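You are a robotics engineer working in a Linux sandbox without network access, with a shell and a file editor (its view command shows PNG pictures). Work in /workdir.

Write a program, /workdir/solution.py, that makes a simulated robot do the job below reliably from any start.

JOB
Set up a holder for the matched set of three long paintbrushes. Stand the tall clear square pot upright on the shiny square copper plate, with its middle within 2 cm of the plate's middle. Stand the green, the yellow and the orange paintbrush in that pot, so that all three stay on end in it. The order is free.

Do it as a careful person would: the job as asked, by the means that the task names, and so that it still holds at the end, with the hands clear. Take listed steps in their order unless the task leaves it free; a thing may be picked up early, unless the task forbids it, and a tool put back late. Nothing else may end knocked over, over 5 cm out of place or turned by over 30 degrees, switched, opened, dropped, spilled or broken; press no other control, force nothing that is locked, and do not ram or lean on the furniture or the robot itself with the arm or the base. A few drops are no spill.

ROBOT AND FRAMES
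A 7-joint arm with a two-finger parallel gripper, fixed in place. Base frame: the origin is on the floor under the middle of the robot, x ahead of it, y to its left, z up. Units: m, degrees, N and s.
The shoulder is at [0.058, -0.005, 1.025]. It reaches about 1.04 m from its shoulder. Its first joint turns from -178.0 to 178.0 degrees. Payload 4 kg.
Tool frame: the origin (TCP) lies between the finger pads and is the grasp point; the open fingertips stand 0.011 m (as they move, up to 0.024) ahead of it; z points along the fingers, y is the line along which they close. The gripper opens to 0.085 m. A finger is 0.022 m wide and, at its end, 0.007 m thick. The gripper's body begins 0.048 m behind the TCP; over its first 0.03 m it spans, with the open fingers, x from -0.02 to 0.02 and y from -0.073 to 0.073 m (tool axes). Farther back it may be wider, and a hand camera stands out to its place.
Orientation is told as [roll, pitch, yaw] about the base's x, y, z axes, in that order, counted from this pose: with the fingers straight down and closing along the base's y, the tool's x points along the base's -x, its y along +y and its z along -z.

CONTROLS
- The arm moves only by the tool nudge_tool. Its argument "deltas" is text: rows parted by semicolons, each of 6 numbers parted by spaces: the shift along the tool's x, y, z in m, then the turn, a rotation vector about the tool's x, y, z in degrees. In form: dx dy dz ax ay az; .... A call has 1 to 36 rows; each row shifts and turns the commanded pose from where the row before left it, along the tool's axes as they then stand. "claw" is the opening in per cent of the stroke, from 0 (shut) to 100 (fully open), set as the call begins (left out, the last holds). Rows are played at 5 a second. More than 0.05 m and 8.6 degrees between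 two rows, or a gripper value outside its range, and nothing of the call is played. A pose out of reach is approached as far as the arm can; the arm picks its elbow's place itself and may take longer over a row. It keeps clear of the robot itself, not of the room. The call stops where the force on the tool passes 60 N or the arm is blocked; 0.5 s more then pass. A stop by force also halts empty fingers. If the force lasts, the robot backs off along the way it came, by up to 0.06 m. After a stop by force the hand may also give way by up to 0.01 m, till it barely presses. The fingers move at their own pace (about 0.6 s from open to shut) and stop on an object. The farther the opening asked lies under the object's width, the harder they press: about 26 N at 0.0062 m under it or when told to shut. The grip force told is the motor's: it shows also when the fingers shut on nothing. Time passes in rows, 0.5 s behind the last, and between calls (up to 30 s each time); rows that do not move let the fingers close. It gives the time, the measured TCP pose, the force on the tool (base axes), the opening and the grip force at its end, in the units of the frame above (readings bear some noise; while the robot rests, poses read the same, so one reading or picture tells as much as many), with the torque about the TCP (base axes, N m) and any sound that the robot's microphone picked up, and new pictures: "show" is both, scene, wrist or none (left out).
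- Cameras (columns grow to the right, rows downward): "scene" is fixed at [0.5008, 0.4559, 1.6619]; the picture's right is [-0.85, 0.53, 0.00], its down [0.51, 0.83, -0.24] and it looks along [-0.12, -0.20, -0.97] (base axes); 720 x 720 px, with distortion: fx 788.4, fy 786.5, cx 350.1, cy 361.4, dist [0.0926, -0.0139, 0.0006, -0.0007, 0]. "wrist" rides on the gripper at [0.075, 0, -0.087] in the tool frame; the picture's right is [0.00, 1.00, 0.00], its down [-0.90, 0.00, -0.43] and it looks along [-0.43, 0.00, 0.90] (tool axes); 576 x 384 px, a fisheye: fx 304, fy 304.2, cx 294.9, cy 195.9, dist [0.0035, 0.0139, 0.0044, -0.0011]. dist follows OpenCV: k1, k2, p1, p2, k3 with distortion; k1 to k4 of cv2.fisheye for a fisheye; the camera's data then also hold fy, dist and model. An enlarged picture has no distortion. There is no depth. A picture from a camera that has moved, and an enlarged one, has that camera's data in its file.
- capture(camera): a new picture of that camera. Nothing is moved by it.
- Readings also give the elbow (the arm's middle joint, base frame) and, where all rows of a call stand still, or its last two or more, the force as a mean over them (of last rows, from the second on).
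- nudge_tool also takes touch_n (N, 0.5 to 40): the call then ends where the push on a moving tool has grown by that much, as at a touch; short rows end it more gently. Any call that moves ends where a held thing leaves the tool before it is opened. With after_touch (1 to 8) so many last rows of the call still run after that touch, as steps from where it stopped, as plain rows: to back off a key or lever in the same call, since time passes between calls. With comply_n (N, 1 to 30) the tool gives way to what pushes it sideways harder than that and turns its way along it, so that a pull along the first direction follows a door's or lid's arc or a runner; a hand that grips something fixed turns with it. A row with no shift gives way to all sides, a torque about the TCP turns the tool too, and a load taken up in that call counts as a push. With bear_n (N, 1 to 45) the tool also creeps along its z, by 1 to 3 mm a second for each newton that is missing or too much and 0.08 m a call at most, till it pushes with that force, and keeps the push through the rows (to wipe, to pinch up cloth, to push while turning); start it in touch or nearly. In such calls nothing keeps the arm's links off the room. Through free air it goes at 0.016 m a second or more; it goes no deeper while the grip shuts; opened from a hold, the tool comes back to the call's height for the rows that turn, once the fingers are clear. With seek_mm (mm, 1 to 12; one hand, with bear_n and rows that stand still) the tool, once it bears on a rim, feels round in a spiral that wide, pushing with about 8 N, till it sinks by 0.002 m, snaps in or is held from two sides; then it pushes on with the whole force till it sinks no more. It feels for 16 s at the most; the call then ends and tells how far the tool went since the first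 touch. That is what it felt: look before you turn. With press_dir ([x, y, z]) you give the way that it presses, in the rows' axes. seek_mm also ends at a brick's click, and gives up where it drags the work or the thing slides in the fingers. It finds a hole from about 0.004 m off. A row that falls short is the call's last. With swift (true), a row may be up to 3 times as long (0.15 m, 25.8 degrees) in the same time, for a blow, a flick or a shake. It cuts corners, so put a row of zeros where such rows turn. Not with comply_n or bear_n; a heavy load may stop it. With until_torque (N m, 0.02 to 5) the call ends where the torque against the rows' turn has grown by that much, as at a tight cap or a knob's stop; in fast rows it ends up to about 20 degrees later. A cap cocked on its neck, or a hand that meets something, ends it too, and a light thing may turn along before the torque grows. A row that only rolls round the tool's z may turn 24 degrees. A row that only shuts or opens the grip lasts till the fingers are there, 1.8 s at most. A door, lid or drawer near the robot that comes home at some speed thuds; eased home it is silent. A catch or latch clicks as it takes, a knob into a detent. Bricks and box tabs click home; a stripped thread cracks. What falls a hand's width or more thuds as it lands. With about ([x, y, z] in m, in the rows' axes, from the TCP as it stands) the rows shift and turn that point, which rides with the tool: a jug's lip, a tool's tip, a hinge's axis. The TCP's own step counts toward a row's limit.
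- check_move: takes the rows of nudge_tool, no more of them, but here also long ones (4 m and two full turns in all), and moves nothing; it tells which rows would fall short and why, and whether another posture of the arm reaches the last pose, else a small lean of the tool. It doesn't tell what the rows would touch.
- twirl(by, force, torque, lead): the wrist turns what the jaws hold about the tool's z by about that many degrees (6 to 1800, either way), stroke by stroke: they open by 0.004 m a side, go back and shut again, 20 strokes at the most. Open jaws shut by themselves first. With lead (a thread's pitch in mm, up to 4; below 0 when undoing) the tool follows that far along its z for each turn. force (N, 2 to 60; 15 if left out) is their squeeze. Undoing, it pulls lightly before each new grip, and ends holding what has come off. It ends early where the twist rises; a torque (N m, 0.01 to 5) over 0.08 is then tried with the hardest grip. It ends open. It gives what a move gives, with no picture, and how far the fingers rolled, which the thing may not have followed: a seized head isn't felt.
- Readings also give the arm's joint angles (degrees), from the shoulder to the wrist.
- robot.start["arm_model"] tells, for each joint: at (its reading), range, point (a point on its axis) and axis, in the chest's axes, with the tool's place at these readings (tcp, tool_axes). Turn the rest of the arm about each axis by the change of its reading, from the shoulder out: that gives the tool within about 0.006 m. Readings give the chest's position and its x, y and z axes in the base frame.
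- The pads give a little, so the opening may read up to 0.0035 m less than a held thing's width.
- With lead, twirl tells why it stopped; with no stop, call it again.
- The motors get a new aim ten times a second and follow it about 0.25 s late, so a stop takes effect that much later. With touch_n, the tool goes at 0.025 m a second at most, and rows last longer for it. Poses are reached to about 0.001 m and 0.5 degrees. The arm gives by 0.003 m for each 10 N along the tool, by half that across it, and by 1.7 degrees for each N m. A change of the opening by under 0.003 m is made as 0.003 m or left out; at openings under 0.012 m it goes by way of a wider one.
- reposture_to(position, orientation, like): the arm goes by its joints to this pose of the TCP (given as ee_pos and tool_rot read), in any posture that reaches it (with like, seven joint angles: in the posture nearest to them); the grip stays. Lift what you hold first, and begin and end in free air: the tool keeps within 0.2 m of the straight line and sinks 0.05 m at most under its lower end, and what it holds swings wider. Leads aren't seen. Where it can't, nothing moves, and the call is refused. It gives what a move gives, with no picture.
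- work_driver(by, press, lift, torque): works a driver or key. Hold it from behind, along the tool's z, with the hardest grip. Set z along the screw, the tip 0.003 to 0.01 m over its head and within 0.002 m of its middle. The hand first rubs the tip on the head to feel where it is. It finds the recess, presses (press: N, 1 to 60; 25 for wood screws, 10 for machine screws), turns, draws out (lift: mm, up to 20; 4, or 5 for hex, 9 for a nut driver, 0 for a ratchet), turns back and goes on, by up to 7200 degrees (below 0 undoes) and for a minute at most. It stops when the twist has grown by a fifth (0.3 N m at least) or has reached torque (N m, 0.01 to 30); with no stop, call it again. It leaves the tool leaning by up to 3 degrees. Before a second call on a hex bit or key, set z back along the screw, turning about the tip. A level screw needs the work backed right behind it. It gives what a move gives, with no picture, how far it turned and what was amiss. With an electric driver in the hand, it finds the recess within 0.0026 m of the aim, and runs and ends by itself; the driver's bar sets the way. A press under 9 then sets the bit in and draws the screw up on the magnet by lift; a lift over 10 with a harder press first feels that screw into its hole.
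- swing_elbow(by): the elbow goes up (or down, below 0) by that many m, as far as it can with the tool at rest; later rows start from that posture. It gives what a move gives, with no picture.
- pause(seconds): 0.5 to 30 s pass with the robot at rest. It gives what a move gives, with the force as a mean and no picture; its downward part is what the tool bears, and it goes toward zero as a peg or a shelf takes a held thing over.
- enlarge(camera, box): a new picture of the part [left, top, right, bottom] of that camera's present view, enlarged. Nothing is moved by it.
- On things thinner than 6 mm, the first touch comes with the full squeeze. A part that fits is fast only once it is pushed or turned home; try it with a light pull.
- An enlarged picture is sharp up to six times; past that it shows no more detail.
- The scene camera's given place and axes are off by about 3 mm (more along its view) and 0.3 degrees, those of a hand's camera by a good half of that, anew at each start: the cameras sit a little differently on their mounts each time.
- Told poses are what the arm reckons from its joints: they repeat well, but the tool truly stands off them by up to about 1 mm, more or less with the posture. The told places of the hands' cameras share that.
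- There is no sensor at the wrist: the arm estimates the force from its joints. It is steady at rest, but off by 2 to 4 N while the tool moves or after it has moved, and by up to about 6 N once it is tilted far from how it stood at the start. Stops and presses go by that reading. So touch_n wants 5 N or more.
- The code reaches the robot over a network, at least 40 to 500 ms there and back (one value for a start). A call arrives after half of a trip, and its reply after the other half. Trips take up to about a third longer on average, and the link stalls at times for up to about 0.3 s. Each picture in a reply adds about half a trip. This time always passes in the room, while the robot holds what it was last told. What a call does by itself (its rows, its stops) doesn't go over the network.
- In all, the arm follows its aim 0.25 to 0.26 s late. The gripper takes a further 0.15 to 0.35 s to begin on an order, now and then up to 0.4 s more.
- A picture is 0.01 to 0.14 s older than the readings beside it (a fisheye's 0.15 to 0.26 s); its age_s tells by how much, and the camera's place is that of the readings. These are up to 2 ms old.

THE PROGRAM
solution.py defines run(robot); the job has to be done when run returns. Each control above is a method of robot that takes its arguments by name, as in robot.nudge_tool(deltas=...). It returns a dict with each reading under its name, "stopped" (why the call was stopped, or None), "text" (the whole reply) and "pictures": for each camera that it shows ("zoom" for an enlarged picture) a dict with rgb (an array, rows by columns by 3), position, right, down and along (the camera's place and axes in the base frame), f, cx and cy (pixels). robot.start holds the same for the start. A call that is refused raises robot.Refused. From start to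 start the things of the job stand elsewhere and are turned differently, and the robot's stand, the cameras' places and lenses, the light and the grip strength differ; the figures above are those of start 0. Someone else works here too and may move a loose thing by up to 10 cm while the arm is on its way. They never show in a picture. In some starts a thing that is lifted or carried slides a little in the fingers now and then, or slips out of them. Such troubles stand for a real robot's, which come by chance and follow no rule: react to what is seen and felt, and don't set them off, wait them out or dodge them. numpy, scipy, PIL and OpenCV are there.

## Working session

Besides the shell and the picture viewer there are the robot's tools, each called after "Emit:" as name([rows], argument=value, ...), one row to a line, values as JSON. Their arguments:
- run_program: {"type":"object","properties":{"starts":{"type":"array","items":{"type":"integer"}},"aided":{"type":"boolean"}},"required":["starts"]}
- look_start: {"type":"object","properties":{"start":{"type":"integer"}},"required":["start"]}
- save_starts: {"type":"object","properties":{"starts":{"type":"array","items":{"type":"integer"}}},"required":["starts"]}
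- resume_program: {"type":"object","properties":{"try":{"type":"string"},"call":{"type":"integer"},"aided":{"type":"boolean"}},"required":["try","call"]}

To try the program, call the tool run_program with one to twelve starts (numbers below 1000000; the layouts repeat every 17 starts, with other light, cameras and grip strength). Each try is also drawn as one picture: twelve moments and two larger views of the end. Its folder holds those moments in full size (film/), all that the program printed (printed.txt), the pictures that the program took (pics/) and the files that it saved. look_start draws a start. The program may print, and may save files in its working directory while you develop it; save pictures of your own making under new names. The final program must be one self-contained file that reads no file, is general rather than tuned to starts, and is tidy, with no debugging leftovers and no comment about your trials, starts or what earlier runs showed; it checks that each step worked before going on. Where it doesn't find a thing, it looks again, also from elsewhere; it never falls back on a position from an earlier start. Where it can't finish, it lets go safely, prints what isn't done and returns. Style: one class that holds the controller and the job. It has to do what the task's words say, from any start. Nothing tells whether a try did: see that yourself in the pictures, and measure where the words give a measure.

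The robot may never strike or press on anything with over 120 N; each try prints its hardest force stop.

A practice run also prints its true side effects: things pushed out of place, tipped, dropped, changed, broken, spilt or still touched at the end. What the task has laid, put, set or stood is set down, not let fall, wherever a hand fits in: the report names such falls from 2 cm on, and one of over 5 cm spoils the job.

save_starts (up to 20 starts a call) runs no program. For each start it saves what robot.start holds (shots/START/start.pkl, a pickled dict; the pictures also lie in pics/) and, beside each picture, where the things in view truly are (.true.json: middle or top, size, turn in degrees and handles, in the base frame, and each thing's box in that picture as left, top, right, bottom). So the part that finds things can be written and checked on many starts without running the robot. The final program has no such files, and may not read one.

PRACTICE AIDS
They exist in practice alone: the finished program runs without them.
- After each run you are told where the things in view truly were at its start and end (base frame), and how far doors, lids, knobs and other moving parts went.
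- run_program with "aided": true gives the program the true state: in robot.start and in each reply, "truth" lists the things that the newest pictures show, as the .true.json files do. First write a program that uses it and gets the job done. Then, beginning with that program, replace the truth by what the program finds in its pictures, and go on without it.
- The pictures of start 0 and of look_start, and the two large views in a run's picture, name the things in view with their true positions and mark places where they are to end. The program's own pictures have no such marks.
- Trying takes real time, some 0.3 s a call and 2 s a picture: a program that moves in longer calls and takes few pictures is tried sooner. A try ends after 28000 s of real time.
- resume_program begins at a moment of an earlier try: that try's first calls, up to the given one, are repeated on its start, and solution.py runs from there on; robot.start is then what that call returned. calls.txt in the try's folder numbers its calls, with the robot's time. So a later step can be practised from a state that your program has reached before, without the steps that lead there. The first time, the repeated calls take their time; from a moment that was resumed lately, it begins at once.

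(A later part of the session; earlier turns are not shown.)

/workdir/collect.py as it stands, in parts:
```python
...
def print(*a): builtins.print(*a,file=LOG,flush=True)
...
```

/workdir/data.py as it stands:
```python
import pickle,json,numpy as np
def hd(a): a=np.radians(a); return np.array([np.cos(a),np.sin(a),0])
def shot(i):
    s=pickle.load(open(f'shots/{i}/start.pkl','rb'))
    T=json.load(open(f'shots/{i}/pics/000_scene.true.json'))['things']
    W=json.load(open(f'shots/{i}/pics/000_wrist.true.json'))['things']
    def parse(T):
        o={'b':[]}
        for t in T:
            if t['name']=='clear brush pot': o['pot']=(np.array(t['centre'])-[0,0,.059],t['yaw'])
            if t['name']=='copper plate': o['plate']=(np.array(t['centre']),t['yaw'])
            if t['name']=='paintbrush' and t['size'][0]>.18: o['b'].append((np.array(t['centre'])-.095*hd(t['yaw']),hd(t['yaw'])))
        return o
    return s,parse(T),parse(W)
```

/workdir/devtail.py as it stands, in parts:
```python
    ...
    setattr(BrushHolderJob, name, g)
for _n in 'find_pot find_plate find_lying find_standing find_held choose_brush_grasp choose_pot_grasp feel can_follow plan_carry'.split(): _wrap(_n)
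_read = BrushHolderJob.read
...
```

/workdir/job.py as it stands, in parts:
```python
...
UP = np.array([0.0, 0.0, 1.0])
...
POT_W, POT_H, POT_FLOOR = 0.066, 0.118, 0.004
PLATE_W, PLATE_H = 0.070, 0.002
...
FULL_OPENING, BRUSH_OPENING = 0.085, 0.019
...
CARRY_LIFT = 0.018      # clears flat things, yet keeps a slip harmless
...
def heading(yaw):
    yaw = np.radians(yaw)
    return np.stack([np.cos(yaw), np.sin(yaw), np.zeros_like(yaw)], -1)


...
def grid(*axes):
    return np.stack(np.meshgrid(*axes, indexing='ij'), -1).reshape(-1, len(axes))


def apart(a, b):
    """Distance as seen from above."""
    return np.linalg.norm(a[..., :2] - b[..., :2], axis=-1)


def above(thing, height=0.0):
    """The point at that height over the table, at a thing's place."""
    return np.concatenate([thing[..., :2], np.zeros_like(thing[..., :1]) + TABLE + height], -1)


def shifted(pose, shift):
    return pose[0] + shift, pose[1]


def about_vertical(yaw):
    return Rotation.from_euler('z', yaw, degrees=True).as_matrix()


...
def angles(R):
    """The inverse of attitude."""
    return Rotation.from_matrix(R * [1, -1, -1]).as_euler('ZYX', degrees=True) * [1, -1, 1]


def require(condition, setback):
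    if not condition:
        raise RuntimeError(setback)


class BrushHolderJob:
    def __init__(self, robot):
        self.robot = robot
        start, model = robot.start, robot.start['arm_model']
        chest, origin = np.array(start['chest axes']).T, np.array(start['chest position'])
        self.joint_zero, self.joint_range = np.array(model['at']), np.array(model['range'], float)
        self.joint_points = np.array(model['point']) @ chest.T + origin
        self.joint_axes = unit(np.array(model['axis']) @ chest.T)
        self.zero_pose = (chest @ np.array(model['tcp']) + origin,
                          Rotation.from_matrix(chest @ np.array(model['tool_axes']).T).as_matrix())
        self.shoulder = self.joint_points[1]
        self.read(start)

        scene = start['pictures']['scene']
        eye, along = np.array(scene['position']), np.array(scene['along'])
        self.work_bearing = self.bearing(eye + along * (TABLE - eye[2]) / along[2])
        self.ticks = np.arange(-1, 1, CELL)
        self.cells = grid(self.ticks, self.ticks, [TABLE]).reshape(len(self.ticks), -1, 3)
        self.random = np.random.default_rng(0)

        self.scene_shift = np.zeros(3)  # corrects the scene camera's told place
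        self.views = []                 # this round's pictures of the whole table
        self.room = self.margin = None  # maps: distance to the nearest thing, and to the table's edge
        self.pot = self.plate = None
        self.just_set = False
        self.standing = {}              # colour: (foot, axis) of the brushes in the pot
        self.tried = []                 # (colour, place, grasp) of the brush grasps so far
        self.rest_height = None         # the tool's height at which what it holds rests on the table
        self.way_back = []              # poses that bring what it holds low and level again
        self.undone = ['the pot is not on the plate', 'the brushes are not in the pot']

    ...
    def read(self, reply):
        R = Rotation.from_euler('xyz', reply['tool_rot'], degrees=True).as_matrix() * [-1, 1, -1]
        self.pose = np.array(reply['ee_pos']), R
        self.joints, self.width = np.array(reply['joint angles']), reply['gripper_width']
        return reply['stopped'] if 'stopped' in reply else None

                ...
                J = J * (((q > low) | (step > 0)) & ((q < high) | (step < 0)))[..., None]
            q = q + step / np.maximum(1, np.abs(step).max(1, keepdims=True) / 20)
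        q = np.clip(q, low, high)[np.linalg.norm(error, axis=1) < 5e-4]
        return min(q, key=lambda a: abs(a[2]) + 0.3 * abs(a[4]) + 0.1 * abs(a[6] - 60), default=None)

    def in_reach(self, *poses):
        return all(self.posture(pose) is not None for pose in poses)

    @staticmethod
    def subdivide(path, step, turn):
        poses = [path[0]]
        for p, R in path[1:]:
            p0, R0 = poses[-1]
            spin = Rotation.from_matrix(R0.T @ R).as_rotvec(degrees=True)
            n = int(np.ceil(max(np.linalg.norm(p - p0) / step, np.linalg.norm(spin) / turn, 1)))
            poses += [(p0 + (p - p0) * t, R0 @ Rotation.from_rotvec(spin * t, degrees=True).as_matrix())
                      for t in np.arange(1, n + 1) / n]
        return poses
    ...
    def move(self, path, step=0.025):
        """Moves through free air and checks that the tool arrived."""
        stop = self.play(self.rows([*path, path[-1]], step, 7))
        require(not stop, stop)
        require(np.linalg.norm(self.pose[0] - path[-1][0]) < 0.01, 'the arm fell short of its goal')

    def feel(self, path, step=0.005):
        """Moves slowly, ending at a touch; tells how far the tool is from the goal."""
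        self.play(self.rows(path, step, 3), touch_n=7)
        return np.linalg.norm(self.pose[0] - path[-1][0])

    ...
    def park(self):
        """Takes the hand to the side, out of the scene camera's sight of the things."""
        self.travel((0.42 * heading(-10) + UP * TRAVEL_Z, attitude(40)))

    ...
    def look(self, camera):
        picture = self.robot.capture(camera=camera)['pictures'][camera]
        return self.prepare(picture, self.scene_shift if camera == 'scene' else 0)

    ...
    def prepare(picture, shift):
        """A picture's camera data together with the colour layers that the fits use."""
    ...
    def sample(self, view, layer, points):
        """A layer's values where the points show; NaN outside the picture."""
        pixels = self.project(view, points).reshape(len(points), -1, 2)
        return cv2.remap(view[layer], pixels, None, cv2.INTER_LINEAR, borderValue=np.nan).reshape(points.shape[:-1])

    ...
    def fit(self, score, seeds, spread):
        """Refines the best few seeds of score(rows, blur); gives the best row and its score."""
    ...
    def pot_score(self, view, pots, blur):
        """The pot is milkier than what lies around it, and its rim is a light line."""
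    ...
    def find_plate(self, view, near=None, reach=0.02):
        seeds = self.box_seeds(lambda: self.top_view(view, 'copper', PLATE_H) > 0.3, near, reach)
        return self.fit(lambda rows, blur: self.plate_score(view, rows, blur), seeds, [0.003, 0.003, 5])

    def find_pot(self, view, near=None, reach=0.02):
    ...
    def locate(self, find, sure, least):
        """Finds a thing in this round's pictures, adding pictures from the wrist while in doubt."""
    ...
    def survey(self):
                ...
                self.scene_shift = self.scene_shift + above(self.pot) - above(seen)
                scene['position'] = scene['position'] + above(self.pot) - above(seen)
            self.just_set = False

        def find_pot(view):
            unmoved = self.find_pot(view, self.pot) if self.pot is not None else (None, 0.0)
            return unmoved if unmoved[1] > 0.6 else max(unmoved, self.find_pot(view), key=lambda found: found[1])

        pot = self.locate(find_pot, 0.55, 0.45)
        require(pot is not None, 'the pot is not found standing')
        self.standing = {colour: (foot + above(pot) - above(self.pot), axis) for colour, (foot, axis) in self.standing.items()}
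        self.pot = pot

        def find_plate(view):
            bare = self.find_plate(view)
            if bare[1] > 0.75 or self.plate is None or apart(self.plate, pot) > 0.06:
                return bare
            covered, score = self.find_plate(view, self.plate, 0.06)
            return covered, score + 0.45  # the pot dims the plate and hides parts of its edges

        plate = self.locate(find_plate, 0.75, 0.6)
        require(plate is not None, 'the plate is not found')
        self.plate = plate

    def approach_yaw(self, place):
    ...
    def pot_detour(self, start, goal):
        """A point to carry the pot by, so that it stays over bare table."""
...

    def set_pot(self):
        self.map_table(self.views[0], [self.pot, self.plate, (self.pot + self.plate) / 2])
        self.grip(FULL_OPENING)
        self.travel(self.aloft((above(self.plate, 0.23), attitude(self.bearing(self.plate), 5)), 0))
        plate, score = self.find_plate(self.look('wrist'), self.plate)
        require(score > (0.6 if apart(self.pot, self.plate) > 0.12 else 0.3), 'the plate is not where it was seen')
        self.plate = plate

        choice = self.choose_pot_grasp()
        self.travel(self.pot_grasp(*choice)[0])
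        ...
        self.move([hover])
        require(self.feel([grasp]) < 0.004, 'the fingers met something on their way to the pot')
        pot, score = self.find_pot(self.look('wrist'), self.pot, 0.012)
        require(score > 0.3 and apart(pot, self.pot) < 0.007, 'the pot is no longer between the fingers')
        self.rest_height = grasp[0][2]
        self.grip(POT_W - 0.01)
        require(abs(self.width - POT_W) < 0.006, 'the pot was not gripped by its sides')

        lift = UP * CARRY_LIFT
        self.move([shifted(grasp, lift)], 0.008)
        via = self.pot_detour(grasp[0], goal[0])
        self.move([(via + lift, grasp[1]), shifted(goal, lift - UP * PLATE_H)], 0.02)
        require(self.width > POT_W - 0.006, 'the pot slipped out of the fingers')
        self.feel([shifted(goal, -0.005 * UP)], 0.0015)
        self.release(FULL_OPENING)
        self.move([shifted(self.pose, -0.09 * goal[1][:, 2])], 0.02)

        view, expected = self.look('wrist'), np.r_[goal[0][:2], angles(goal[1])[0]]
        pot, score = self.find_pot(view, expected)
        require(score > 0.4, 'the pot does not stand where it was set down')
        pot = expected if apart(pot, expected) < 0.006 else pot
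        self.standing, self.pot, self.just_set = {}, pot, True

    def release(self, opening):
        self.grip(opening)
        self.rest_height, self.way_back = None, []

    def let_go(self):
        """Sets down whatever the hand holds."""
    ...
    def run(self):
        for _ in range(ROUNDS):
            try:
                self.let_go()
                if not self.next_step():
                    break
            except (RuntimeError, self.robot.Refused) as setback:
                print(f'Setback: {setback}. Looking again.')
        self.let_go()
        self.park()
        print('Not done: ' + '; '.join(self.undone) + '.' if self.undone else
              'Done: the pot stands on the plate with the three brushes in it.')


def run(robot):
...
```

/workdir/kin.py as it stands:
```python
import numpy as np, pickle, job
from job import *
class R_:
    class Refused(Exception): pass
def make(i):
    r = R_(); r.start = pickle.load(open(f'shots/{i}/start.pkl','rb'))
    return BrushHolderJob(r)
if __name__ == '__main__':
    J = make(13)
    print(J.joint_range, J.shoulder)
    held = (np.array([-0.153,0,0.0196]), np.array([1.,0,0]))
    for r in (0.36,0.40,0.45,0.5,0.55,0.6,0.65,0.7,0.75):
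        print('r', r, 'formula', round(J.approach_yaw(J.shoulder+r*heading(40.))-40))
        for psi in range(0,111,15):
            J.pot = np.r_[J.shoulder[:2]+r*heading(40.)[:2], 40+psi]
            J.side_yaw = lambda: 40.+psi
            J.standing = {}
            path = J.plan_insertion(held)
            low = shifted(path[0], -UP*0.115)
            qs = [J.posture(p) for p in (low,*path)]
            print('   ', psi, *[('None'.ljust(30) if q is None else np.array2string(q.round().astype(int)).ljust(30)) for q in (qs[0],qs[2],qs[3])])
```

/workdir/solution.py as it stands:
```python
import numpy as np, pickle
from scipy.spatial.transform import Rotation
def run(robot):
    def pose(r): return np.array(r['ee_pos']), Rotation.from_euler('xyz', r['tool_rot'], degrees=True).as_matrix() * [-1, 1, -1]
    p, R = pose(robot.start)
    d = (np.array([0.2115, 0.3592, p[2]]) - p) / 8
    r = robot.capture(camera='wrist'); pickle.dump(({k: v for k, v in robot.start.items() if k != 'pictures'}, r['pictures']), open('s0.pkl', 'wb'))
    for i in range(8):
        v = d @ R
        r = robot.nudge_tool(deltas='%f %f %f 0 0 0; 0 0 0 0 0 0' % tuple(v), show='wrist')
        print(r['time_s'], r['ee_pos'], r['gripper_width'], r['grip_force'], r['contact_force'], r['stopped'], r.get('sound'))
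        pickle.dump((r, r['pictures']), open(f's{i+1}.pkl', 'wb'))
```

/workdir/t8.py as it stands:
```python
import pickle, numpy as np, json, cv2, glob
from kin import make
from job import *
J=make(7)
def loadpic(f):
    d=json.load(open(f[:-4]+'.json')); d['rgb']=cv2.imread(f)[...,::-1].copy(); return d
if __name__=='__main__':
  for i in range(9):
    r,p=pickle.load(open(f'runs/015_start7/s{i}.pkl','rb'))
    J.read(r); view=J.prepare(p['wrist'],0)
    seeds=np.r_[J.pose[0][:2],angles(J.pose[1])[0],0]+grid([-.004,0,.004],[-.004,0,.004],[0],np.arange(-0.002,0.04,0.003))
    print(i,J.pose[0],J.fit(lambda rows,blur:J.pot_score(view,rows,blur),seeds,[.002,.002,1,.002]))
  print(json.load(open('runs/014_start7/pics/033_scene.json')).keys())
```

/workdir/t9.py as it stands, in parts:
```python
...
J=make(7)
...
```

View /workdir/v/covered.png

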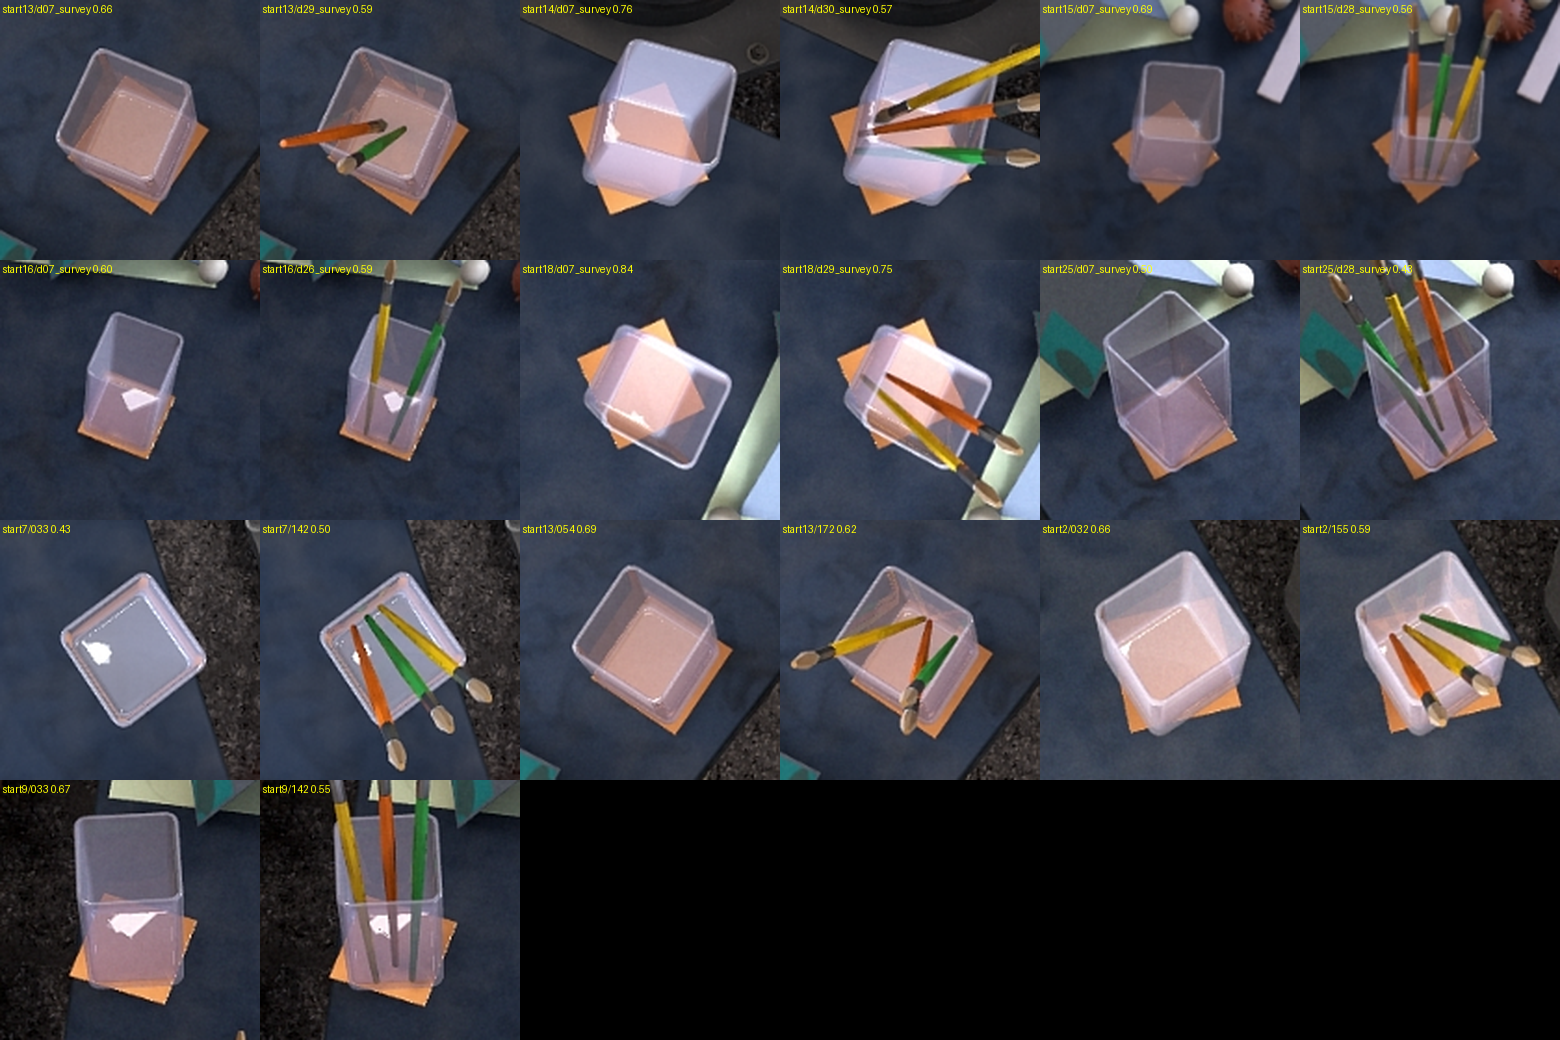

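```bash
cd /workdir && cat > t10.py <<'EOF'
exec(open('t9.py').read().split("ims=[];labels=[]")[0])
from data import shot
def meas(pic,p,pl):
    v=J.prepare(pic,0)
    rgb=cv2.GaussianBlur(pic['rgb'].astype(np.float32)/255,(0,0),.6)
    v['rg']=(rgb[...,0]-rgb[...,1])/(rgb[...,0]+rgb[...,1]+.05)
    pts=above(pl,0.002)+grid(np.linspace(-.025,.025,9),np.linspace(-.025,.025,9),[0])@about_vertical(-pl[2])
    ring=above(pl)+heading(np.arange(0,360,10.))*0.09
    f=lambda l,q:np.nanmedian(J.sample(v,l,q[None]))
    return np.array([f('rg',pts),f('rg',ring),f('cool',pts),f('cool',ring)])
for n,pic,pot,plate in it2:
    v=J.prepare(pic,0); p,s=J.find_pot(v,pot); pl,sc=J.find_plate(v,p,0.06)
    print(n,meas(pic,p,pl).round(3))
F=[]
for i in range(57):
    s,T,W=shot(i)
    if 'pot' not in T: continue
    pic=s['pictures']['scene']; v=J.prepare(pic,0)
    p,sc=J.find_pot(v,np.r_[T['pot'][0][:2],T['pot'][1]])
    if sc<.6: continue
    F.append(meas(pic,p,p))
F=np.array(F); print(len(F)); print(np.sort(F[:,0]).round(3)); print(np.sort(F[:,2]).round(3)); print(np.sort(F[:,0]-.25*F[:,1]).round(3))
EOF
python3 t10.py
```

```text
start13/d07_survey [ 0.108 -0.064 -0.124  0.171]
start13/d29_survey [ 0.099 -0.059 -0.116  0.17 ]
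start14/d07_survey [ 0.077 -0.062 -0.04   0.172]
start14/d30_survey [ 0.06  -0.065 -0.03   0.17 ]
start15/d07_survey [ 0.097 -0.072 -0.053  0.199]
start15/d28_survey [ 0.093 -0.076 -0.079  0.198]
start16/d07_survey [ 0.096 -0.077 -0.033  0.205]
start16/d26_survey [ 0.081 -0.074 -0.022  0.203]
start18/d07_survey [ 0.081 -0.07  -0.074  0.187]
start18/d29_survey [ 0.089 -0.066 -0.094  0.18 ]
start25/d07_survey [ 0.086 -0.078 -0.011  0.2  ]
start25/d28_survey [ 0.078 -0.075 -0.007  0.194]
start7/033 [-0.007 -0.072  0.072  0.2  ]
start7/142 [ 0.003 -0.074  0.044  0.201]
start13/054 [ 0.105 -0.065 -0.117  0.172]
start13/172 [ 0.102 -0.057 -0.116  0.162]
start2/032 [ 0.085 -0.052 -0.1    0.14 ]
start2/155 [ 0.084 -0.054 -0.107  0.139]
start9/033 [ 0.118 -0.042 -0.078  0.134]
start9/142 [ 0.098 -0.044 -0.052  0.139]
56
[-0.021 -0.016 -0.016 -0.014 -0.011 -0.009 -0.008 -0.007 -0.007 -0.006
 -0.006 -0.005 -0.005 -0.004 -0.003 -0.003  0.     0.002  0.004  0.005
  0.005  0.005  0.006  0.007  0.008  0.011  0.013  0.013  0.014  0.014
  0.016  0.016  0.018  0.018  0.018  0.025  0.025  0.025  0.026  0.028
  0.029  0.03   0.03   0.032  0.032  0.032  0.033  0.035  0.039  0.04
  0.044  0.044  0.047  0.056  0.062  0.064]
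[-0.032 -0.028 -0.002  0.006  0.014  0.015  0.017  0.022  0.024  0.028
  0.029  0.031  0.032  0.035  0.037  0.037  0.039  0.049  0.05   0.053
  0.056  0.06   0.06   0.062  0.062  0.062  0.063  0.064  0.065  0.065
  0.068  0.068  0.07   0.072  0.072  0.077  0.077  0.08   0.082  0.082
  0.083  0.084  0.085  0.085  0.086  0.087  0.096  0.097  0.098  0.098
  0.099  0.102  0.106  0.108  0.11   0.122]
[0.003 0.005 0.006 0.008 0.011 0.011 0.011 0.013 0.013 0.014 0.015 0.015
 0.016 0.016 0.017 0.017 0.018 0.019 0.019 0.02  0.023 0.023 0.025 0.027
 0.029 0.03  0.032 0.032 0.033 0.033 0.034 0.035 0.036 0.036 0.037 0.037
 0.038 0.039 0.04  0.04  0.042 0.043 0.044 0.044 0.044 0.045 0.046 0.049
 0.055 0.056 0.058 0.058 0.059 0.07  0.071 0.076]
```

```bash
cd /workdir && cat > t11.py <<'EOF'
exec(open('t10.py').read().split("for n,pic,pot,plate in it2:")[0])
for n,pic,pot,plate in it2:
    i=int(n.split('/')[0][5:]); s,T,W=shot(i)
    v=J.prepare(s['pictures']['scene'],0); p0,sc0=J.find_pot(v,np.r_[T['pot'][0][:2],T['pot'][1]])
    v=J.prepare(pic,0); p,s_=J.find_pot(v,pot); pl,sc=J.find_plate(v,p,0.06)
    print(n,(meas(pic,p,pl)-meas(s['pictures']['scene'],p0,p0)).round(3))
EOF
python3 t11.py
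```

```text
start13/d07_survey [ 0.067 -0.005 -0.162 -0.   ]
start13/d29_survey [ 0.058 -0.    -0.155 -0.001]
start14/d07_survey [ 0.082  0.009 -0.119 -0.019]
start14/d30_survey [ 0.067  0.007 -0.107 -0.021]
start15/d07_survey [ 0.069 -0.011 -0.113  0.021]
start15/d28_survey [ 0.065 -0.01  -0.132  0.019]
start16/d07_survey [ 0.083  0.015 -0.13  -0.025]
start16/d26_survey [ 0.068  0.018 -0.12  -0.027]
start18/d07_survey [ 0.086  0.001 -0.145 -0.004]
start18/d29_survey [ 0.095  0.005 -0.164 -0.013]
start25/d07_survey [ 0.068 -0.003 -0.113  0.001]
start25/d28_survey [ 0.061 -0.    -0.108 -0.005]
start7/033 [-0.001  0.012 -0.013 -0.011]
start7/142 [ 0.009  0.01  -0.04  -0.009]
start13/054 [ 0.065 -0.007 -0.155  0.   ]
start13/172 [ 0.061  0.002 -0.154 -0.01 ]
start2/032 [ 0.069  0.015 -0.123 -0.019]
start2/155 [ 0.068  0.012 -0.129 -0.021]
start9/033 [ 0.086  0.029 -0.143 -0.055]
start9/142 [ 0.067  0.027 -0.117 -0.051]
```

```bash
cd /workdir && python3 - <<'EOF'
s=open('job.py').read()
def rep(a,b):
    global s
    assert s.count(a)==1,(s.count(a),a)
    s=s.replace(a,b)
rep('''        self.just_set = False
        self.standing''','''        self.bare_tint = 0.0            # how blue the pot's floor looks on the bare table
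        self.just_set = False
        self.standing''')
rep('''    @staticmethod
    def lying_line(''','''    def find_pot_height(self, view):
        """How high the pot between the fingers hangs over the table."""
        seeds = np.r_[self.pose[0][:2], angles(self.pose[1])[0], 0] + grid(
            *[[-0.004, 0, 0.004]] * 2, [0], np.arange(-0.002, 0.03, 0.003))
        pot, score = self.fit(lambda rows, blur: self.pot_score(view, rows, blur), seeds, [0.002, 0.002, 1, 0.002])
        require(score > 0.3, 'the pot is not seen between the fingers')
        return pot[3]

    def tint(self, view, place):
        return np.median(self.sample(view, 'cool', above(place) + grid(*[np.linspace(-0.02, 0.02, 9)] * 2, [0])))

    @staticmethod
    def lying_line(''')
rep('''        def find_pot(view):
            unmoved''','''        def seek_pot(view):
            unmoved''')
rep("self.locate(find_pot, 0.55, 0.45)","self.locate(seek_pot, 0.55, 0.45)")
rep('''        def find_plate(view):
            bare =''','''        def seek_plate(view):
            bare =''')
rep('''            covered, score = self.find_plate(view, self.plate, 0.06)
            return covered, score + 0.45  # the pot dims the plate and hides parts of its edges

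        plate = self.locate(find_plate, 0.75, 0.6)
        require(plate is not None, 'the plate is not found')
        self.plate = plate
''','''            covered, score = self.find_plate(view, self.plate, 0.06)  # the pot dims the plate and hides its edges
            return covered, score + (0.45 if self.tint(view, covered) < self.bare_tint - 0.055 else 0.05)

        plate = self.locate(seek_plate, 0.75, 0.6)
        require(plate is not None, 'the plate is not found')
        self.plate = plate
        if apart(pot, plate) > 0.08:
            self.bare_tint = self.tint(scene, pot)
''')
rep('''        lift = UP * CARRY_LIFT
        self.move([shifted(grasp, lift)], 0.008)
        via = self.pot_detour(grasp[0], goal[0])
        self.move([(via + lift, grasp[1]), shifted(goal, lift - UP * PLATE_H)], 0.02)
        require(self.width > POT_W - 0.006, 'the pot slipped out of the fingers')
        self.feel([shifted(goal, -0.005 * UP)], 0.0015)
        self.release(FULL_OPENING)
''','''        self.carry_pot(grasp, goal)
        self.feel([shifted(goal, -0.005 * UP)], 0.0015)
        self.release(FULL_OPENING)
''')
rep('''    def set_pot(self):
''','''    def carry_pot(self, grasp, goal):
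        """Carries the pot just over the table. Near the plate it goes step by step and raises the hand if the pot is
        seen to sink in the fingers, lest it shove the plate."""
        table = self.find_pot_height(self.look('wrist'))
        lift = UP * CARRY_LIFT
        self.move([shifted(grasp, lift)], 0.008)
        middle = self.pot_detour(grasp[0], goal[0]), self.subdivide([grasp, goal], 1, 180 / 2)[-1][1]
        poses = self.subdivide([grasp, middle, shifted(goal, -UP * PLATE_H)], 0.02, 15)
        first = next(i for i, pose in enumerate(poses) if apart(pose[0], goal[0]) < 0.125)
        for leg in [poses[:first + 1]] + [[pose] for pose in poses[first + 1:]]:
            self.move([shifted(pose, lift) for pose in leg], 0.021)
            require(self.width > POT_W - 0.006, 'the pot slipped out of the fingers')
            height = self.find_pot_height(self.look('wrist')) - table
            if height < 0.6 * CARRY_LIFT:
                lift = lift + UP * (CARRY_LIFT - max(height, 0))
                require(lift[2] < CARRY_LIFT + 0.026, 'the pot is sliding out of the fingers')
                self.move([shifted(leg[-1], lift)], 0.008)

    def set_pot(self):
''')
rep("self.pot_detour(grasp[0], goal[0]), self.subdivide([grasp, goal], 1, 180 / 2)[-1][1]","self.pot_detour(grasp[0], goal[0]), goal[1]")
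rep('''            except (RuntimeError, self.robot.Refused) as setback:
                print(f'Setback: {setback}. Looking again.')
        self.let_go()
        self.park()
''','''            except (RuntimeError, self.robot.Refused) as setback:
                print(f'Setback: {setback}. Looking again.')
        try:
            self.let_go()
            self.park()
        except (RuntimeError, self.robot.Refused) as setback:
            self.undone.append(f'the hand is not clear ({setback})')
''')
open('job.py','w').write(s)
d=open('devtail.py').read()
d=d.replace("'find_pot find_plate","'find_pot_height tint find_pot find_plate")
open('devtail.py','w').write(d)
EOF
cat job.py devtail.py > solution.py; python3 -c "import solution"; rm -f log.txt
```

```text
(no output)
```

Emit:
run_program(starts=[7,1,3,4,5,6])

```text
start 7: the program ran to its end; ended at 372 s after 175 calls; force stops 0; side effects: none; picture: runs/016_start7/film.png
truly, at the start (base frame, m): clear brush pot middle [0.38, 0.449, 0.779], turned -141.0 degrees; copper plate middle [0.213, 0.358, 0.721], turned -43.0 degrees; paintbrush middle [0.551, 0.105, 0.725], turned -5.0 degrees; clear pot top [0.38, 0.449, 0.724], turned -141.0 degrees; paintbrush middle [0.416, 0.242, 0.725], turned -44.0 degrees; paintbrush middle [0.54, 0.323, 0.725], turned 146.0 degrees; scratch art board middle [0.744, 0.235, 0.721], turned -45.0 degrees; blank plywood gift tag middle [0.857, 0.105, 0.721], turned -45.0 degrees
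truly, at the end (base frame, m): clear brush pot middle [0.211, 0.359, 0.781], turned -118.0 degrees; copper plate middle [0.213, 0.358, 0.721], turned -43.0 degrees; paintbrush middle [0.21, 0.383, 0.812], turned 144.0 degrees; clear pot top [0.211, 0.359, 0.726], turned -118.0 degrees; paintbrush middle [0.191, 0.346, 0.811], turned 170.0 degrees; paintbrush middle [0.201, 0.365, 0.812], turned 152.0 degrees
Setback: the orange brush does not sit in the fingers as it should. Looking again.
Setback: the orange brush slipped out of the fingers. Looking again.
Done: the pot stands on the plate with the three brushes in it.

start 1: the program ran to its end; ended at 403 s after 168 calls; force stops 0; side effects: none; picture: runs/016_start1/film.png
truly, at the start (base frame, m): clear brush pot middle [0.352, 0.383, 0.779], turned 117.0 degrees; copper plate middle [0.295, 0.465, 0.721], turned 94.0 degrees; paintbrush middle [0.381, 0.209, 0.725], turned 172.0 degrees; clear pot top [0.352, 0.383, 0.724], turned 117.0 degrees; paintbrush middle [0.6, 0.241, 0.725], turned -126.0 degrees; paintbrush middle [0.612, 0.137, 0.725], turned -118.0 degrees; wet plaster plaque middle [0.566, 0.402, 0.724], turned -45.0 degrees; rainbow picture disc middle [0.656, 0.391, 0.721], turned -45.0 degrees; fish picture disc middle [0.707, 0.34, 0.721], turned -45.0 degrees; powdered star tile middle [0.636, 0.467, 0.722], turned -45.0 degrees; scratch art board middle [0.744, 0.235, 0.721], turned -45.0 degrees; badge shell middle [0.704, 0.439, 0.722], turned -45.0 degrees; wooden stylus middle [0.786, 0.277, 0.724], turned -45.0 degrees; dry clay piece middle [0.277, 0.577, 0.73], turned -95.0 degrees; badge shell middle [0.755, 0.388, 0.722], turned -45.0 degrees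; folded card middle [0.172, 0.546, 0.767], turned -33.0 degrees
truly, at the end (base frame, m): clear brush pot middle [0.294, 0.467, 0.781], turned 135.0 degrees; copper plate middle [0.295, 0.465, 0.721], turned 94.0 degrees; paintbrush middle [0.273, 0.464, 0.812], turned 146.0 degrees; clear pot top [0.294, 0.467, 0.726], turned 135.0 degrees; paintbrush middle [0.301, 0.491, 0.812], turned 125.0 degrees; paintbrush middle [0.288, 0.478, 0.812], turned 134.0 degrees
Setback: the pot is not where it was seen. Looking again.
Setback: the yellow brush slipped out of the fingers. Looking again.
Done: the pot stands on the plate with the three brushes in it.

start 3: the program ran to its end; ended at 744 s after 399 calls; force stops 0; side effects: clear pot tipped; picture: runs/016_start3/film.png
truly, at the start (base frame, m): clear brush pot middle [0.277, 0.355, 0.779], turned -134.0 degrees; copper plate middle [0.339, 0.414, 0.721], turned -112.0 degrees; paintbrush middle [0.287, 0.259, 0.725], turned -43.0 degrees; clear pot top [0.277, 0.355, 0.724], turned -134.0 degrees; paintbrush middle [0.582, 0.138, 0.725], turned -86.0 degrees; paintbrush middle [0.469, 0.305, 0.725], turned 123.0 degrees; wet plaster plaque middle [0.53, 0.437, 0.724], turned -45.0 degrees; rainbow picture disc middle [0.621, 0.426, 0.721], turned -45.0 degrees; folded card middle [0.137, 0.581, 0.767], turned -33.0 degrees; dry clay piece middle [0.242, 0.613, 0.73], turned -95.0 degrees; powdered star tile middle [0.601, 0.502, 0.722], turned -45.0 degrees; fish picture disc middle [0.672, 0.375, 0.721], turned -45.0 degrees; clay hedgehog middle [0.283, 0.649, 0.733], turned 145.0 degrees
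truly, at the end (base frame, m): clear brush pot middle [0.351, 0.415, 0.755], turned -158.0 degrees; copper plate middle [0.339, 0.415, 0.721], turned -112.0 degrees; paintbrush middle [0.242, 0.314, 0.725], turned 100.0 degrees; clear pot top [0.33, 0.466, 0.755], turned -158.0 degrees; paintbrush middle [0.582, 0.138, 0.725], turned -86.0 degrees; paintbrush middle [0.469, 0.305, 0.725], turned 123.0 degrees
Setback: the green brush is not seen in the pot. Looking again.
Setback: the pot is not found standing. Looking again.
Setback: the pot is not found standing. Looking again.
Setback: the pot is not found standing. Looking again.
Setback: the pot is not found standing. Looking again.
Setback: the pot is not found standing. Looking again.
Setback: the pot is not found standing. Looking again.
Setback: the pot is not found standing. Looking again.
Setback: the pot is not found standing. Looking again.
Setback: the pot is not found standing. Looking again.
Setback: the pot is not found standing. Looking again.
Setback: the pot is not found standing. Looking again.
Setback: the pot is not found standing. Looking again.
Setback: the pot is not found standing. Looking again.
Setback: the pot is not found standing. Looking again.
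Setback: the pot is not found standing. Looking again.
Setback: the pot is not found standing. Looking again.
Setback: the pot is not found standing. Looking again.
Setback: the pot is not found standing. Looking again.
Setback: the pot is not found standing. Looking again.
Setback: the pot is not found standing. Looking again.
Setback: the pot is not found standing. Looking again.
Setback: the pot is not found standing. Looking again.
Not done: the green brush is not in the pot; the yellow brush is not in the pot; the orange brush is not in the pot.

start 4: the program ran to its end; ended at 254 s after 134 calls; force stops 0; side effects: none; picture: runs/016_start4/film.png
truly, at the start (base frame, m): clear brush pot middle [0.506, 0.519, 0.779], turned -73.0 degrees; copper plate middle [0.351, 0.41, 0.721], turned 121.0 degrees; paintbrush middle [0.536, 0.34, 0.725], turned -42.0 degrees; clear pot top [0.506, 0.519, 0.724], turned -73.0 degrees; paintbrush middle [0.568, 0.146, 0.725], turned -121.0 degrees; paintbrush middle [0.351, 0.294, 0.725], turned -123.0 degrees; folded card middle [0.172, 0.546, 0.767], turned -33.0 degrees; green paper middle [0.141, 0.566, 0.72], its own corners [[-0.009, 0.562, 0.72], [0.123, 0.417, 0.72], [0.291, 0.57, 0.72], [0.159, 0.715, 0.72]], 100% lying open; dry clay piece middle [0.277, 0.577, 0.73], turned -95.0 degrees; crumpled tissue middle [0.206, 0.642, 0.726], turned 31.0 degrees; clay snail middle [0.254, 0.668, 0.738], turned 155.0 degrees; clay hedgehog middle [0.319, 0.614, 0.733], turned 145.0 degrees; slime cup middle [0.096, 0.701, 0.737], turned -45.0 degrees; dry clay piece middle [0.215, 0.696, 0.728], turned -95.0 degrees; spatula middle [0.036, 0.682, 0.721], turned 10.0 degrees; clay duck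 middle [0.284, 0.695, 0.749], turned 120.0 degrees
truly, at the end (base frame, m): clear brush pot middle [0.35, 0.41, 0.781], turned -52.0 degrees; copper plate middle [0.351, 0.41, 0.721], turned 121.0 degrees; paintbrush middle [0.36, 0.434, 0.812], turned 121.0 degrees; clear pot top [0.35, 0.41, 0.726], turned -52.0 degrees; paintbrush middle [0.351, 0.427, 0.812], turned 125.0 degrees; paintbrush middle [0.327, 0.407, 0.811], turned 152.0 degrees
Done: the pot stands on the plate with the three brushes in it.

start 5: the program ran to its end; ended at 520 s after 238 calls; force stops 0; side effects: paintbrush on the floor; picture: runs/016_start5/film.png
truly, at the start (base frame, m): clear brush pot middle [0.37, 0.547, 0.779], turned 159.0 degrees; copper plate middle [0.321, 0.406, 0.721], turned 7.0 degrees; paintbrush middle [0.504, 0.42, 0.724], turned -37.0 degrees; clear pot top [0.37, 0.547, 0.724], turned 159.0 degrees; paintbrush middle [0.486, 0.219, 0.725], turned -38.0 degrees; paintbrush middle [0.714, 0.296, 0.725], turned -60.0 degrees
truly, at the end (base frame, m): clear brush pot middle [0.319, 0.408, 0.781], turned 132.0 degrees; copper plate middle [0.321, 0.406, 0.721], turned 7.0 degrees; paintbrush middle [0.236, 0.371, 0.01], turned 10.0 degrees; clear pot top [0.319, 0.408, 0.726], turned 132.0 degrees; paintbrush middle [0.299, 0.405, 0.812], turned 144.0 degrees; paintbrush middle [0.329, 0.433, 0.812], turned 125.0 degrees
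Setback: the pot is sliding out of the fingers. Looking again.
Setback: the green brush is not seen in the pot. Looking again.
Not done: the green brush is not in the pot and was not found.

start 6: the program ran to its end; ended at 1020 s after 458 calls; force stops 0; side effects: clear pot tipped; picture: runs/016_start6/film.png
truly, at the start (base frame, m): clear brush pot middle [0.561, 0.593, 0.779], turned 154.0 degrees; copper plate middle [0.395, 0.405, 0.721], turned 156.0 degrees; paintbrush middle [0.41, 0.314, 0.725], turned 56.0 degrees; clear pot top [0.561, 0.593, 0.724], turned 154.0 degrees; paintbrush middle [0.625, 0.166, 0.725], turned 58.0 degrees; paintbrush middle [0.509, 0.41, 0.725], turned -33.0 degrees; wet plaster plaque middle [0.601, 0.437, 0.724], turned -45.0 degrees; rainbow picture disc middle [0.691, 0.426, 0.721], turned -45.0 degrees; folded card middle [0.208, 0.581, 0.767], turned -33.0 degrees; fish picture disc middle [0.742, 0.375, 0.721], turned -45.0 degrees; powdered star tile middle [0.672, 0.502, 0.722], turned -45.0 degrees; dry clay piece middle [0.312, 0.613, 0.73], turned -95.0 degrees; scratch art board middle [0.779, 0.27, 0.721], turned -45.0 degrees
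truly, at the end (base frame, m): clear brush pot middle [0.428, 0.365, 0.755], turned -25.0 degrees; copper plate middle [0.395, 0.405, 0.721], turned 156.0 degrees; paintbrush middle [0.402, 0.381, 0.793], turned 119.0 degrees; clear pot top [0.407, 0.415, 0.755], turned -25.0 degrees; paintbrush middle [0.452, 0.335, 0.728], turned -48.0 degrees; paintbrush middle [0.426, 0.314, 0.731], turned -89.0 degrees
Setback: the pot is not found standing. Looking again.
Setback: the pot is not found standing. Looking again.
Setback: the pot is not found standing. Looking again.
Setback: the plate is not where it was seen. Looking again.
Setback: the plate is not where it was seen. Looking again.
Setback: the pot is not found standing. Looking again.
Setback: the plate is not where it was seen. Looking again.
Setback: the plate is not where it was seen. Looking again.
Setback: the pot is not found standing. Looking again.
Setback: the pot is not found standing. Looking again.
Setback: the pot is not found standing. Looking again.
Setback: the pot is not found standing. Looking again.
Setback: the pot is not found standing. Looking again.
Setback: the pot is not found standing. Looking again.
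Setback: the pot is not found standing. Looking again.
Setback: the pot is not found standing. Looking again.
Setback: the pot is not found standing. Looking again.
Setback: the plate is not where it was seen. Looking again.
Setback: the pot is not found standing. Looking again.
Not done: the pot is not on the plate; the yellow brush is not in the pot; the orange brush is not in the pot.
```

```bash
cd /workdir; awk '/SETBACK/{c++} c<2' runs/016_start3/log.txt | sed -n '38,90p' | cut -c1-210; ls runs/016_start3/pics | grep png | head -24 | tr '\n' ' '
```

```text
t 43.1 [0.3366 0.4153 0.8154] [41. -0. -0.] w 0.066 q [ 57  41   1  94  -1  46 -15] F [0.0, -0.8, -0.3] stopped in row 15: the force on the tool changed by as much as was ask
    feel [0.0015] 0.0054 0.0s
t 44.5 [0.3367 0.4154 0.8154] [41. -0.  0.] w 0.0852 q [ 57  41   1  94  -1  46 -15] F [0.0, -0.5, -0.3] 
t 46.4 [0.3365 0.4156 0.9057] [41. -0.  0.] w 0.0852 q [ 57  33   1  88   0  59 -15] F [-1.0, 0.2, 0.0] 
    find_pot [] ([ 0.3347  0.4158 40.9275], 0.8405) 0.1s
t 48.4 [0.336  0.4152 1.0205] [41. -0.  0.] w 0.0852 q [ 56  27   0  76   0  77 -15] F [0.0, 0.1, 0.2] 
t 52.7 [ 0.4134 -0.0732  1.0202] [40.  0.  0.] w 0.0852 q [-11   9   1 102   0  70  52] F [0.4, -0.9, 0.7] 
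t 53.9 [ 0.414  -0.0722  1.0196] [40. -0. -0.] w 0.0852 q [-11   9   1 102   0  69  52] F [0.5, -0.8, 0.7] 
    find_pot [] ([ 0.3347  0.4148 41.459 ], 0.8246) 0.1s
    find_pot [] ([ 0.3367  0.416  41.5436], 0.8248) 0.1s
    find_plate [] ([-0.1416  0.0597 87.8138], 0.5641) 0.2s
    find_plate [0.06] ([ 0.3402  0.414  68.4079], 0.6520) 0.1s
    tint [] -0.004770579 0.0s
    find_lying ['green'] ([  0.2863   0.2585 -43.3228], 0.9384) 0.2s
    find_lying ['yellow'] ([  0.5816   0.1366 -86.4515], 0.9242) 0.2s
    find_lying ['orange'] ([  0.4675   0.3053 123.1363], 0.9057) 0.3s
    choose_brush_grasp ['green'] ((0.1530, 0, 0), True) 0.0s
t 57.0 [ 0.414  -0.0722  1.0196] [40. -0. -0.] w 0.06 q [-11   9   1 102   0  69  52] F [0.4, -0.8, 0.8] 
t 64.6 [0.3282 0.2187 1.0197] [-43.   0.   0.] w 0.06 q [ 34   7  -5 104   1  69 -83] F [-0.5, -1.2, 0.3] 
t 67.0 [0.3282 0.219  0.8154] [-43.  -0.  -0.] w 0.06 q [ 38  27  -1 123   0  30 -83] F [-0.6, -0.7, -1.0] 
    find_lying ['green'] ([  0.2873   0.2598 -43.2849], 0.9579) 0.2s
    plan_carry []  0.0s
t 69.2 [0.3281 0.219  0.8152] [-43.  -0.   0.] w 0.0192 q [ 38  27  -1 123   0  29 -83] F [-0.6, -0.7, -1.0] 
t 70.4 [0.3295 0.2203 0.7891] [-43.   0.  -0.] w 0.0192 q [ 39  31   0 124   1  25 -83] F [-1.4, -0.7, -0.6] 
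t 72.9 [0.3293 0.2203 0.7488] [-43.   0.  -0.] w 0.0192 q [ 39  38   0 125   0  17 -83] F [-1.3, -1.0, 0.3] 
    feel [] 0.0004 0.0s
t 74.1 [0.3302 0.2198 0.7446] [-43.   0.  -0.] w 0.0192 q [ 39  38   0 126   0  16 -83] F [-1.5, -1.0, 1.3] 
    feel [0.002] 0.0007 0.0s
    find_lying ['green', 0.012] ([  0.2874   0.2596 -43.4941], 0.8710) 0.1s
t 75.9 [0.33   0.2202 0.7448] [-43.  -0.   0.] w 0.0084 q [ 38  38   0 126   0  16 -82] F [-0.8, -1.4, 1.0] 
t 77.2 [0.3297 0.2199 0.7628] [-43.  -0.  -0.] w 0.0084 q [ 39  35   0 125   0  20 -82] F [-1.5, 0.1, -0.3] 
t 84.0 [0.5368 0.2926 0.7632] [91.  0. -0.] w 0.0084 q [ 13  57 -36  81  38  54  32] F [-0.6, 0.4, -0.2] 
t 87.8 [0.5335 0.1612 0.8961] [100.  75.  -9.] w 0.0084 q [-54  94 -85  95  21  49  86] F [-4.6, -1.6, 1.7] 
t 91.7 [0.3832 0.3419 1.0107] [140.  75.  -9.] w 0.0084 q [-22  85 -92  86  12  68  83] F [-3.8, -2.6, 0.8] 
    find_pot [0.11] ([ 0.3368  0.4168 40.1518], 0.3049) 0.5s
    find_pot [0.004] ([ 0.3368  0.4168 40.1887], 0.3047) 0.1s
    find_held ['green'] (([-0.1488 -0.      0.0462], [ 0.9852  0.     -0.1714]), 0.8580) 0.2s
t 95.4 [0.317  0.4158 1.0122] [137.  65.  -6.] w 0.0084 q [-14  75 -90  95  16  54  74] F [-3.0, -1.6, 1.3] 
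t 101.0 [0.3153 0.4074 0.8876] [137.  65.  -6.] w 0.008 q [-14  86 -81  99  23  47  82] F [-3.4, -1.6, 2.4] 
    feel [] 0.0019 0.0s
t 102.7 [0.3175 0.4071 0.8784] [137.  65.  -6.] w 0.008 q [-14  87 -81  98  23  47  83] F [-3.0, -1.0, 2.5] 
    feel [0.002] 0.0006 0.0s
t 103.9 [0.3174 0.407  0.8782] [137.  65.  -6.] w 0.0192 q [-14  87 -81  98  23  47  83] F [-3.3, -0.8, 2.6] 
t 105.7 [0.3468 0.3718 0.9   ] [137.  65.  -6.] w 0.0192 q [-19  86 -83  95  22  55  84] F [-3.4, -1.4, 1.1] 
t 107.2 [0.41   0.3342 0.9156] [132.  70.  -0.] w 0.0192 q [-20  89 -85  81  18  70  88] F [-4.6, -2.2, 2.2] 
t 109.0 [0.4099 0.3343 0.9157] [132.  70.  -1.] w 0.0852 q [-20  89 -85  81  18  70  88] F [-4.6, -2.2, 2.2] 
    find_standing ['green'] None 0.4s
    find_standing ['yellow'] None 0.4s
    find_standing ['orange'] None 0.4s
SETBACK the green brush is not seen in the pot
t 112.4 [0.4345 0.3065 1.0197] [132.  70.  -1.] w 0.0852 q [-21  80 -90  74  12  80  83] F [-3.6, -2.5, 0.9] 
t 117.5 [ 0.4132 -0.0727  1.0204] [40. -0.  0.] w 0.0852 q [-14   9  -2 101   0  70  52] F [-1.1, -0.5, -0.1] 
t 118.7 [ 0.4141 -0.0733  1.0194] [40.  0. -0.] w 0.0852 q [-14   9  -2 102   0  69  51] F [-1.0, -1.2, 0.5] 
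000_scene.png 000_wrist.png 005_scene.png 010_wrist.png 015_wrist.png 019_wrist.png 021_wrist.png 024_wrist.png 027_wrist.png 029_wrist.png 031_wrist.png 033_wrist.png 036_wrist.png 038_wrist.png 043_wrist.png 049_scene.png 054_wrist.png 061_wrist.png 070_scene.png 071_wrist.png 081_wrist.png 082_scene.png 087_scene.png 092_wrist.png 
```

```bash
cd /workdir && for s in 5 6; do echo == $s; grep -n -E "find_held|find_standing|SETBACK|choose_brush|feel" runs/016_start$s/log.txt | head -48 | cut -c1-170; done
```

```text
== 5
19:    feel [] 0.0010 0.0s
31:SETBACK the pot is sliding out of the fingers
33:    feel [0.003] 0.0289 0.0s
52:    feel [] 0.0010 0.0s
68:    feel [0.0015] 0.0039 0.0s
81:    choose_brush_grasp ['green'] ((0.1530, 0, 0), True) 0.0s
90:    feel [] 0.0008 0.0s
92:    feel [0.002] 0.0008 0.0s
101:    find_held ['green'] (([-0.1459  0.      0.0468], [ 0.9833  0.     -0.1823]), 0.8483) 0.3s
104:    feel [] 0.0013 0.0s
106:    feel [0.002] 0.0013 0.0s
111:    find_standing ['green'] None 0.4s
112:    find_standing ['yellow'] None 0.4s
113:    find_standing ['orange'] None 0.4s
114:SETBACK the green brush is not seen in the pot
131:    feel [] 0.0013 0.0s
143:    feel [0.0015] 0.0029 0.0s
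159:    find_standing ['green'] None 0.4s
160:    find_standing ['yellow'] None 0.4s
161:    find_standing ['orange'] None 0.4s
176:    choose_brush_grasp ['yellow'] ((0.1530, 0, 0), True) 0.0s
185:    feel [] 0.0009 0.0s
187:    feel [0.002] 0.0010 0.0s
196:    find_held ['yellow'] (([-0.1501  0.      0.0483], [ 0.9821  0.     -0.1885]), 0.8469) 0.2s
199:    feel [] 0.0013 0.0s
201:    feel [0.002] 0.0029 0.0s
206:    find_standing ['green'] None 0.5s
207:    find_standing ['yellow'] ([0.3201 0.3955 0.726 ], [-0.2548  0.1661  0.9526]) 0.4s
208:    find_standing ['orange'] ([0.3299 0.3813 0.726 ], [-0.0332  0.0528  0.9981]) 0.4s
220:    find_standing ['green'] None 0.4s
221:    find_standing ['yellow'] ([0.325  0.3925 0.726 ], [-0.2949  0.1919  0.9361]) 0.4s
222:    find_standing ['orange'] ([0.3308 0.3807 0.726 ], [-0.0535  0.067   0.9963]) 0.4s
237:    choose_brush_grasp ['orange'] ((0.1530, 0, 0), True) 0.0s
246:    feel [] 0.0008 0.0s
248:    feel [0.002] 0.0011 0.0s
257:    find_held ['orange'] (([-0.1546  0.      0.0219], [ 0.9999  0.     -0.0119]), 0.7725) 0.2s
260:    feel [] 0.0009 0.0s
262:    feel [0.002] 0.0039 0.0s
267:    find_standing ['green'] None 0.4s
268:    find_standing ['yellow'] ([0.3225 0.3937 0.726 ], [-0.2837  0.1757  0.9427]) 0.4s
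269:    find_standing ['orange'] ([0.3308 0.3815 0.726 ], [-0.3183  0.2088  0.9247]) 0.4s
281:    find_standing ['green'] None 0.4s
282:    find_standing ['yellow'] ([0.3216 0.3936 0.726 ], [-0.2732  0.1771  0.9455]) 0.4s
283:    find_standing ['orange'] ([0.3315 0.3811 0.726 ], [-0.3279  0.2142  0.9201]) 0.4s
== 6
19:    feel [] 0.0002 0.0s
39:    feel [0.0015] 0.0052 0.0s
54:    choose_brush_grasp ['green'] ((0.0800, 0, 180), False) 0.0s
63:    feel [] 0.0005 0.0s
65:    feel [0.002] 0.0008 0.0s
71:    feel [0.003] 0.0009 0.0s
83:    choose_brush_grasp ['orange'] ((0.1530, 0, 0), True) 0.0s
92:    feel [] 0.0012 0.0s
94:    feel [0.002] 0.0012 0.0s
103:    find_held ['orange'] (([-0.1524 -0.      0.0199], [ 1.      0.     -0.0002]), 0.7766) 0.2s
106:    feel [] 0.0007 0.0s
108:    feel [0.002] 0.0027 0.0s
113:    find_standing ['green'] None 0.4s
114:    find_standing ['yellow'] None 0.4s
115:    find_standing ['orange'] ([0.395  0.3824 0.726 ], [-0.2517  0.2366  0.9384]) 0.4s
126:    choose_brush_grasp ['yellow'] ((0.1530, 0, 0), True) 0.0s
135:    feel [] 0.0004 0.0s
137:    feel [0.002] 0.0013 0.0s
146:    find_held ['yellow'] (([-0.1535 -0.      0.0216], [ 1.      0.     -0.0062]), 0.8361) 0.2s
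149:    feel [] 0.0019 0.0s
151:    feel [0.002] 0.0019 0.0s
156:    find_standing ['green'] None 0.4s
157:    find_standing ['yellow'] ([0.3969 0.4403 0.726 ], [ 0.0358 -0.0191  0.9992]) 0.4s
158:    find_standing ['orange'] ([0.396  0.3811 0.726 ], [-0.2561  0.2451  0.9351]) 0.5s
169:    choose_brush_grasp ['green'] ((0.1530, 0, 0), True) 0.0s
178:    feel [] 0.0015 0.0s
180:    feel [0.002] 0.0017 0.0s
189:    find_held ['green'] (([-0.1486 -0.      0.045 ], [ 0.9865  0.     -0.1637]), 0.8886) 0.2s
192:    feel [] 0.0004 0.0s
194:    feel [0.002] 0.0007 0.0s
199:    find_standing ['green'] ([0.3993 0.3767 0.726 ], [0.0028 0.1013 0.9949]) 0.4s
200:    find_standing ['yellow'] None 0.4s
201:    find_standing ['orange'] None 0.4s
222:SETBACK the pot is not found standing
242:SETBACK the pot is not found standing
262:SETBACK the pot is not found standing
291:SETBACK the plate is not where it was seen
321:SETBACK the plate is not where it was seen
342:SETBACK the pot is not found standing
371:SETBACK the plate is not where it was seen
401:SETBACK the plate is not where it was seen
422:SETBACK the pot is not found standing
442:SETBACK the pot is not found standing
462:SETBACK the pot is not found standing
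482:SETBACK the pot is not found standing
502:SETBACK the pot is not found standing
522:SETBACK the pot is not found standing
542:SETBACK the pot is not found standing
```

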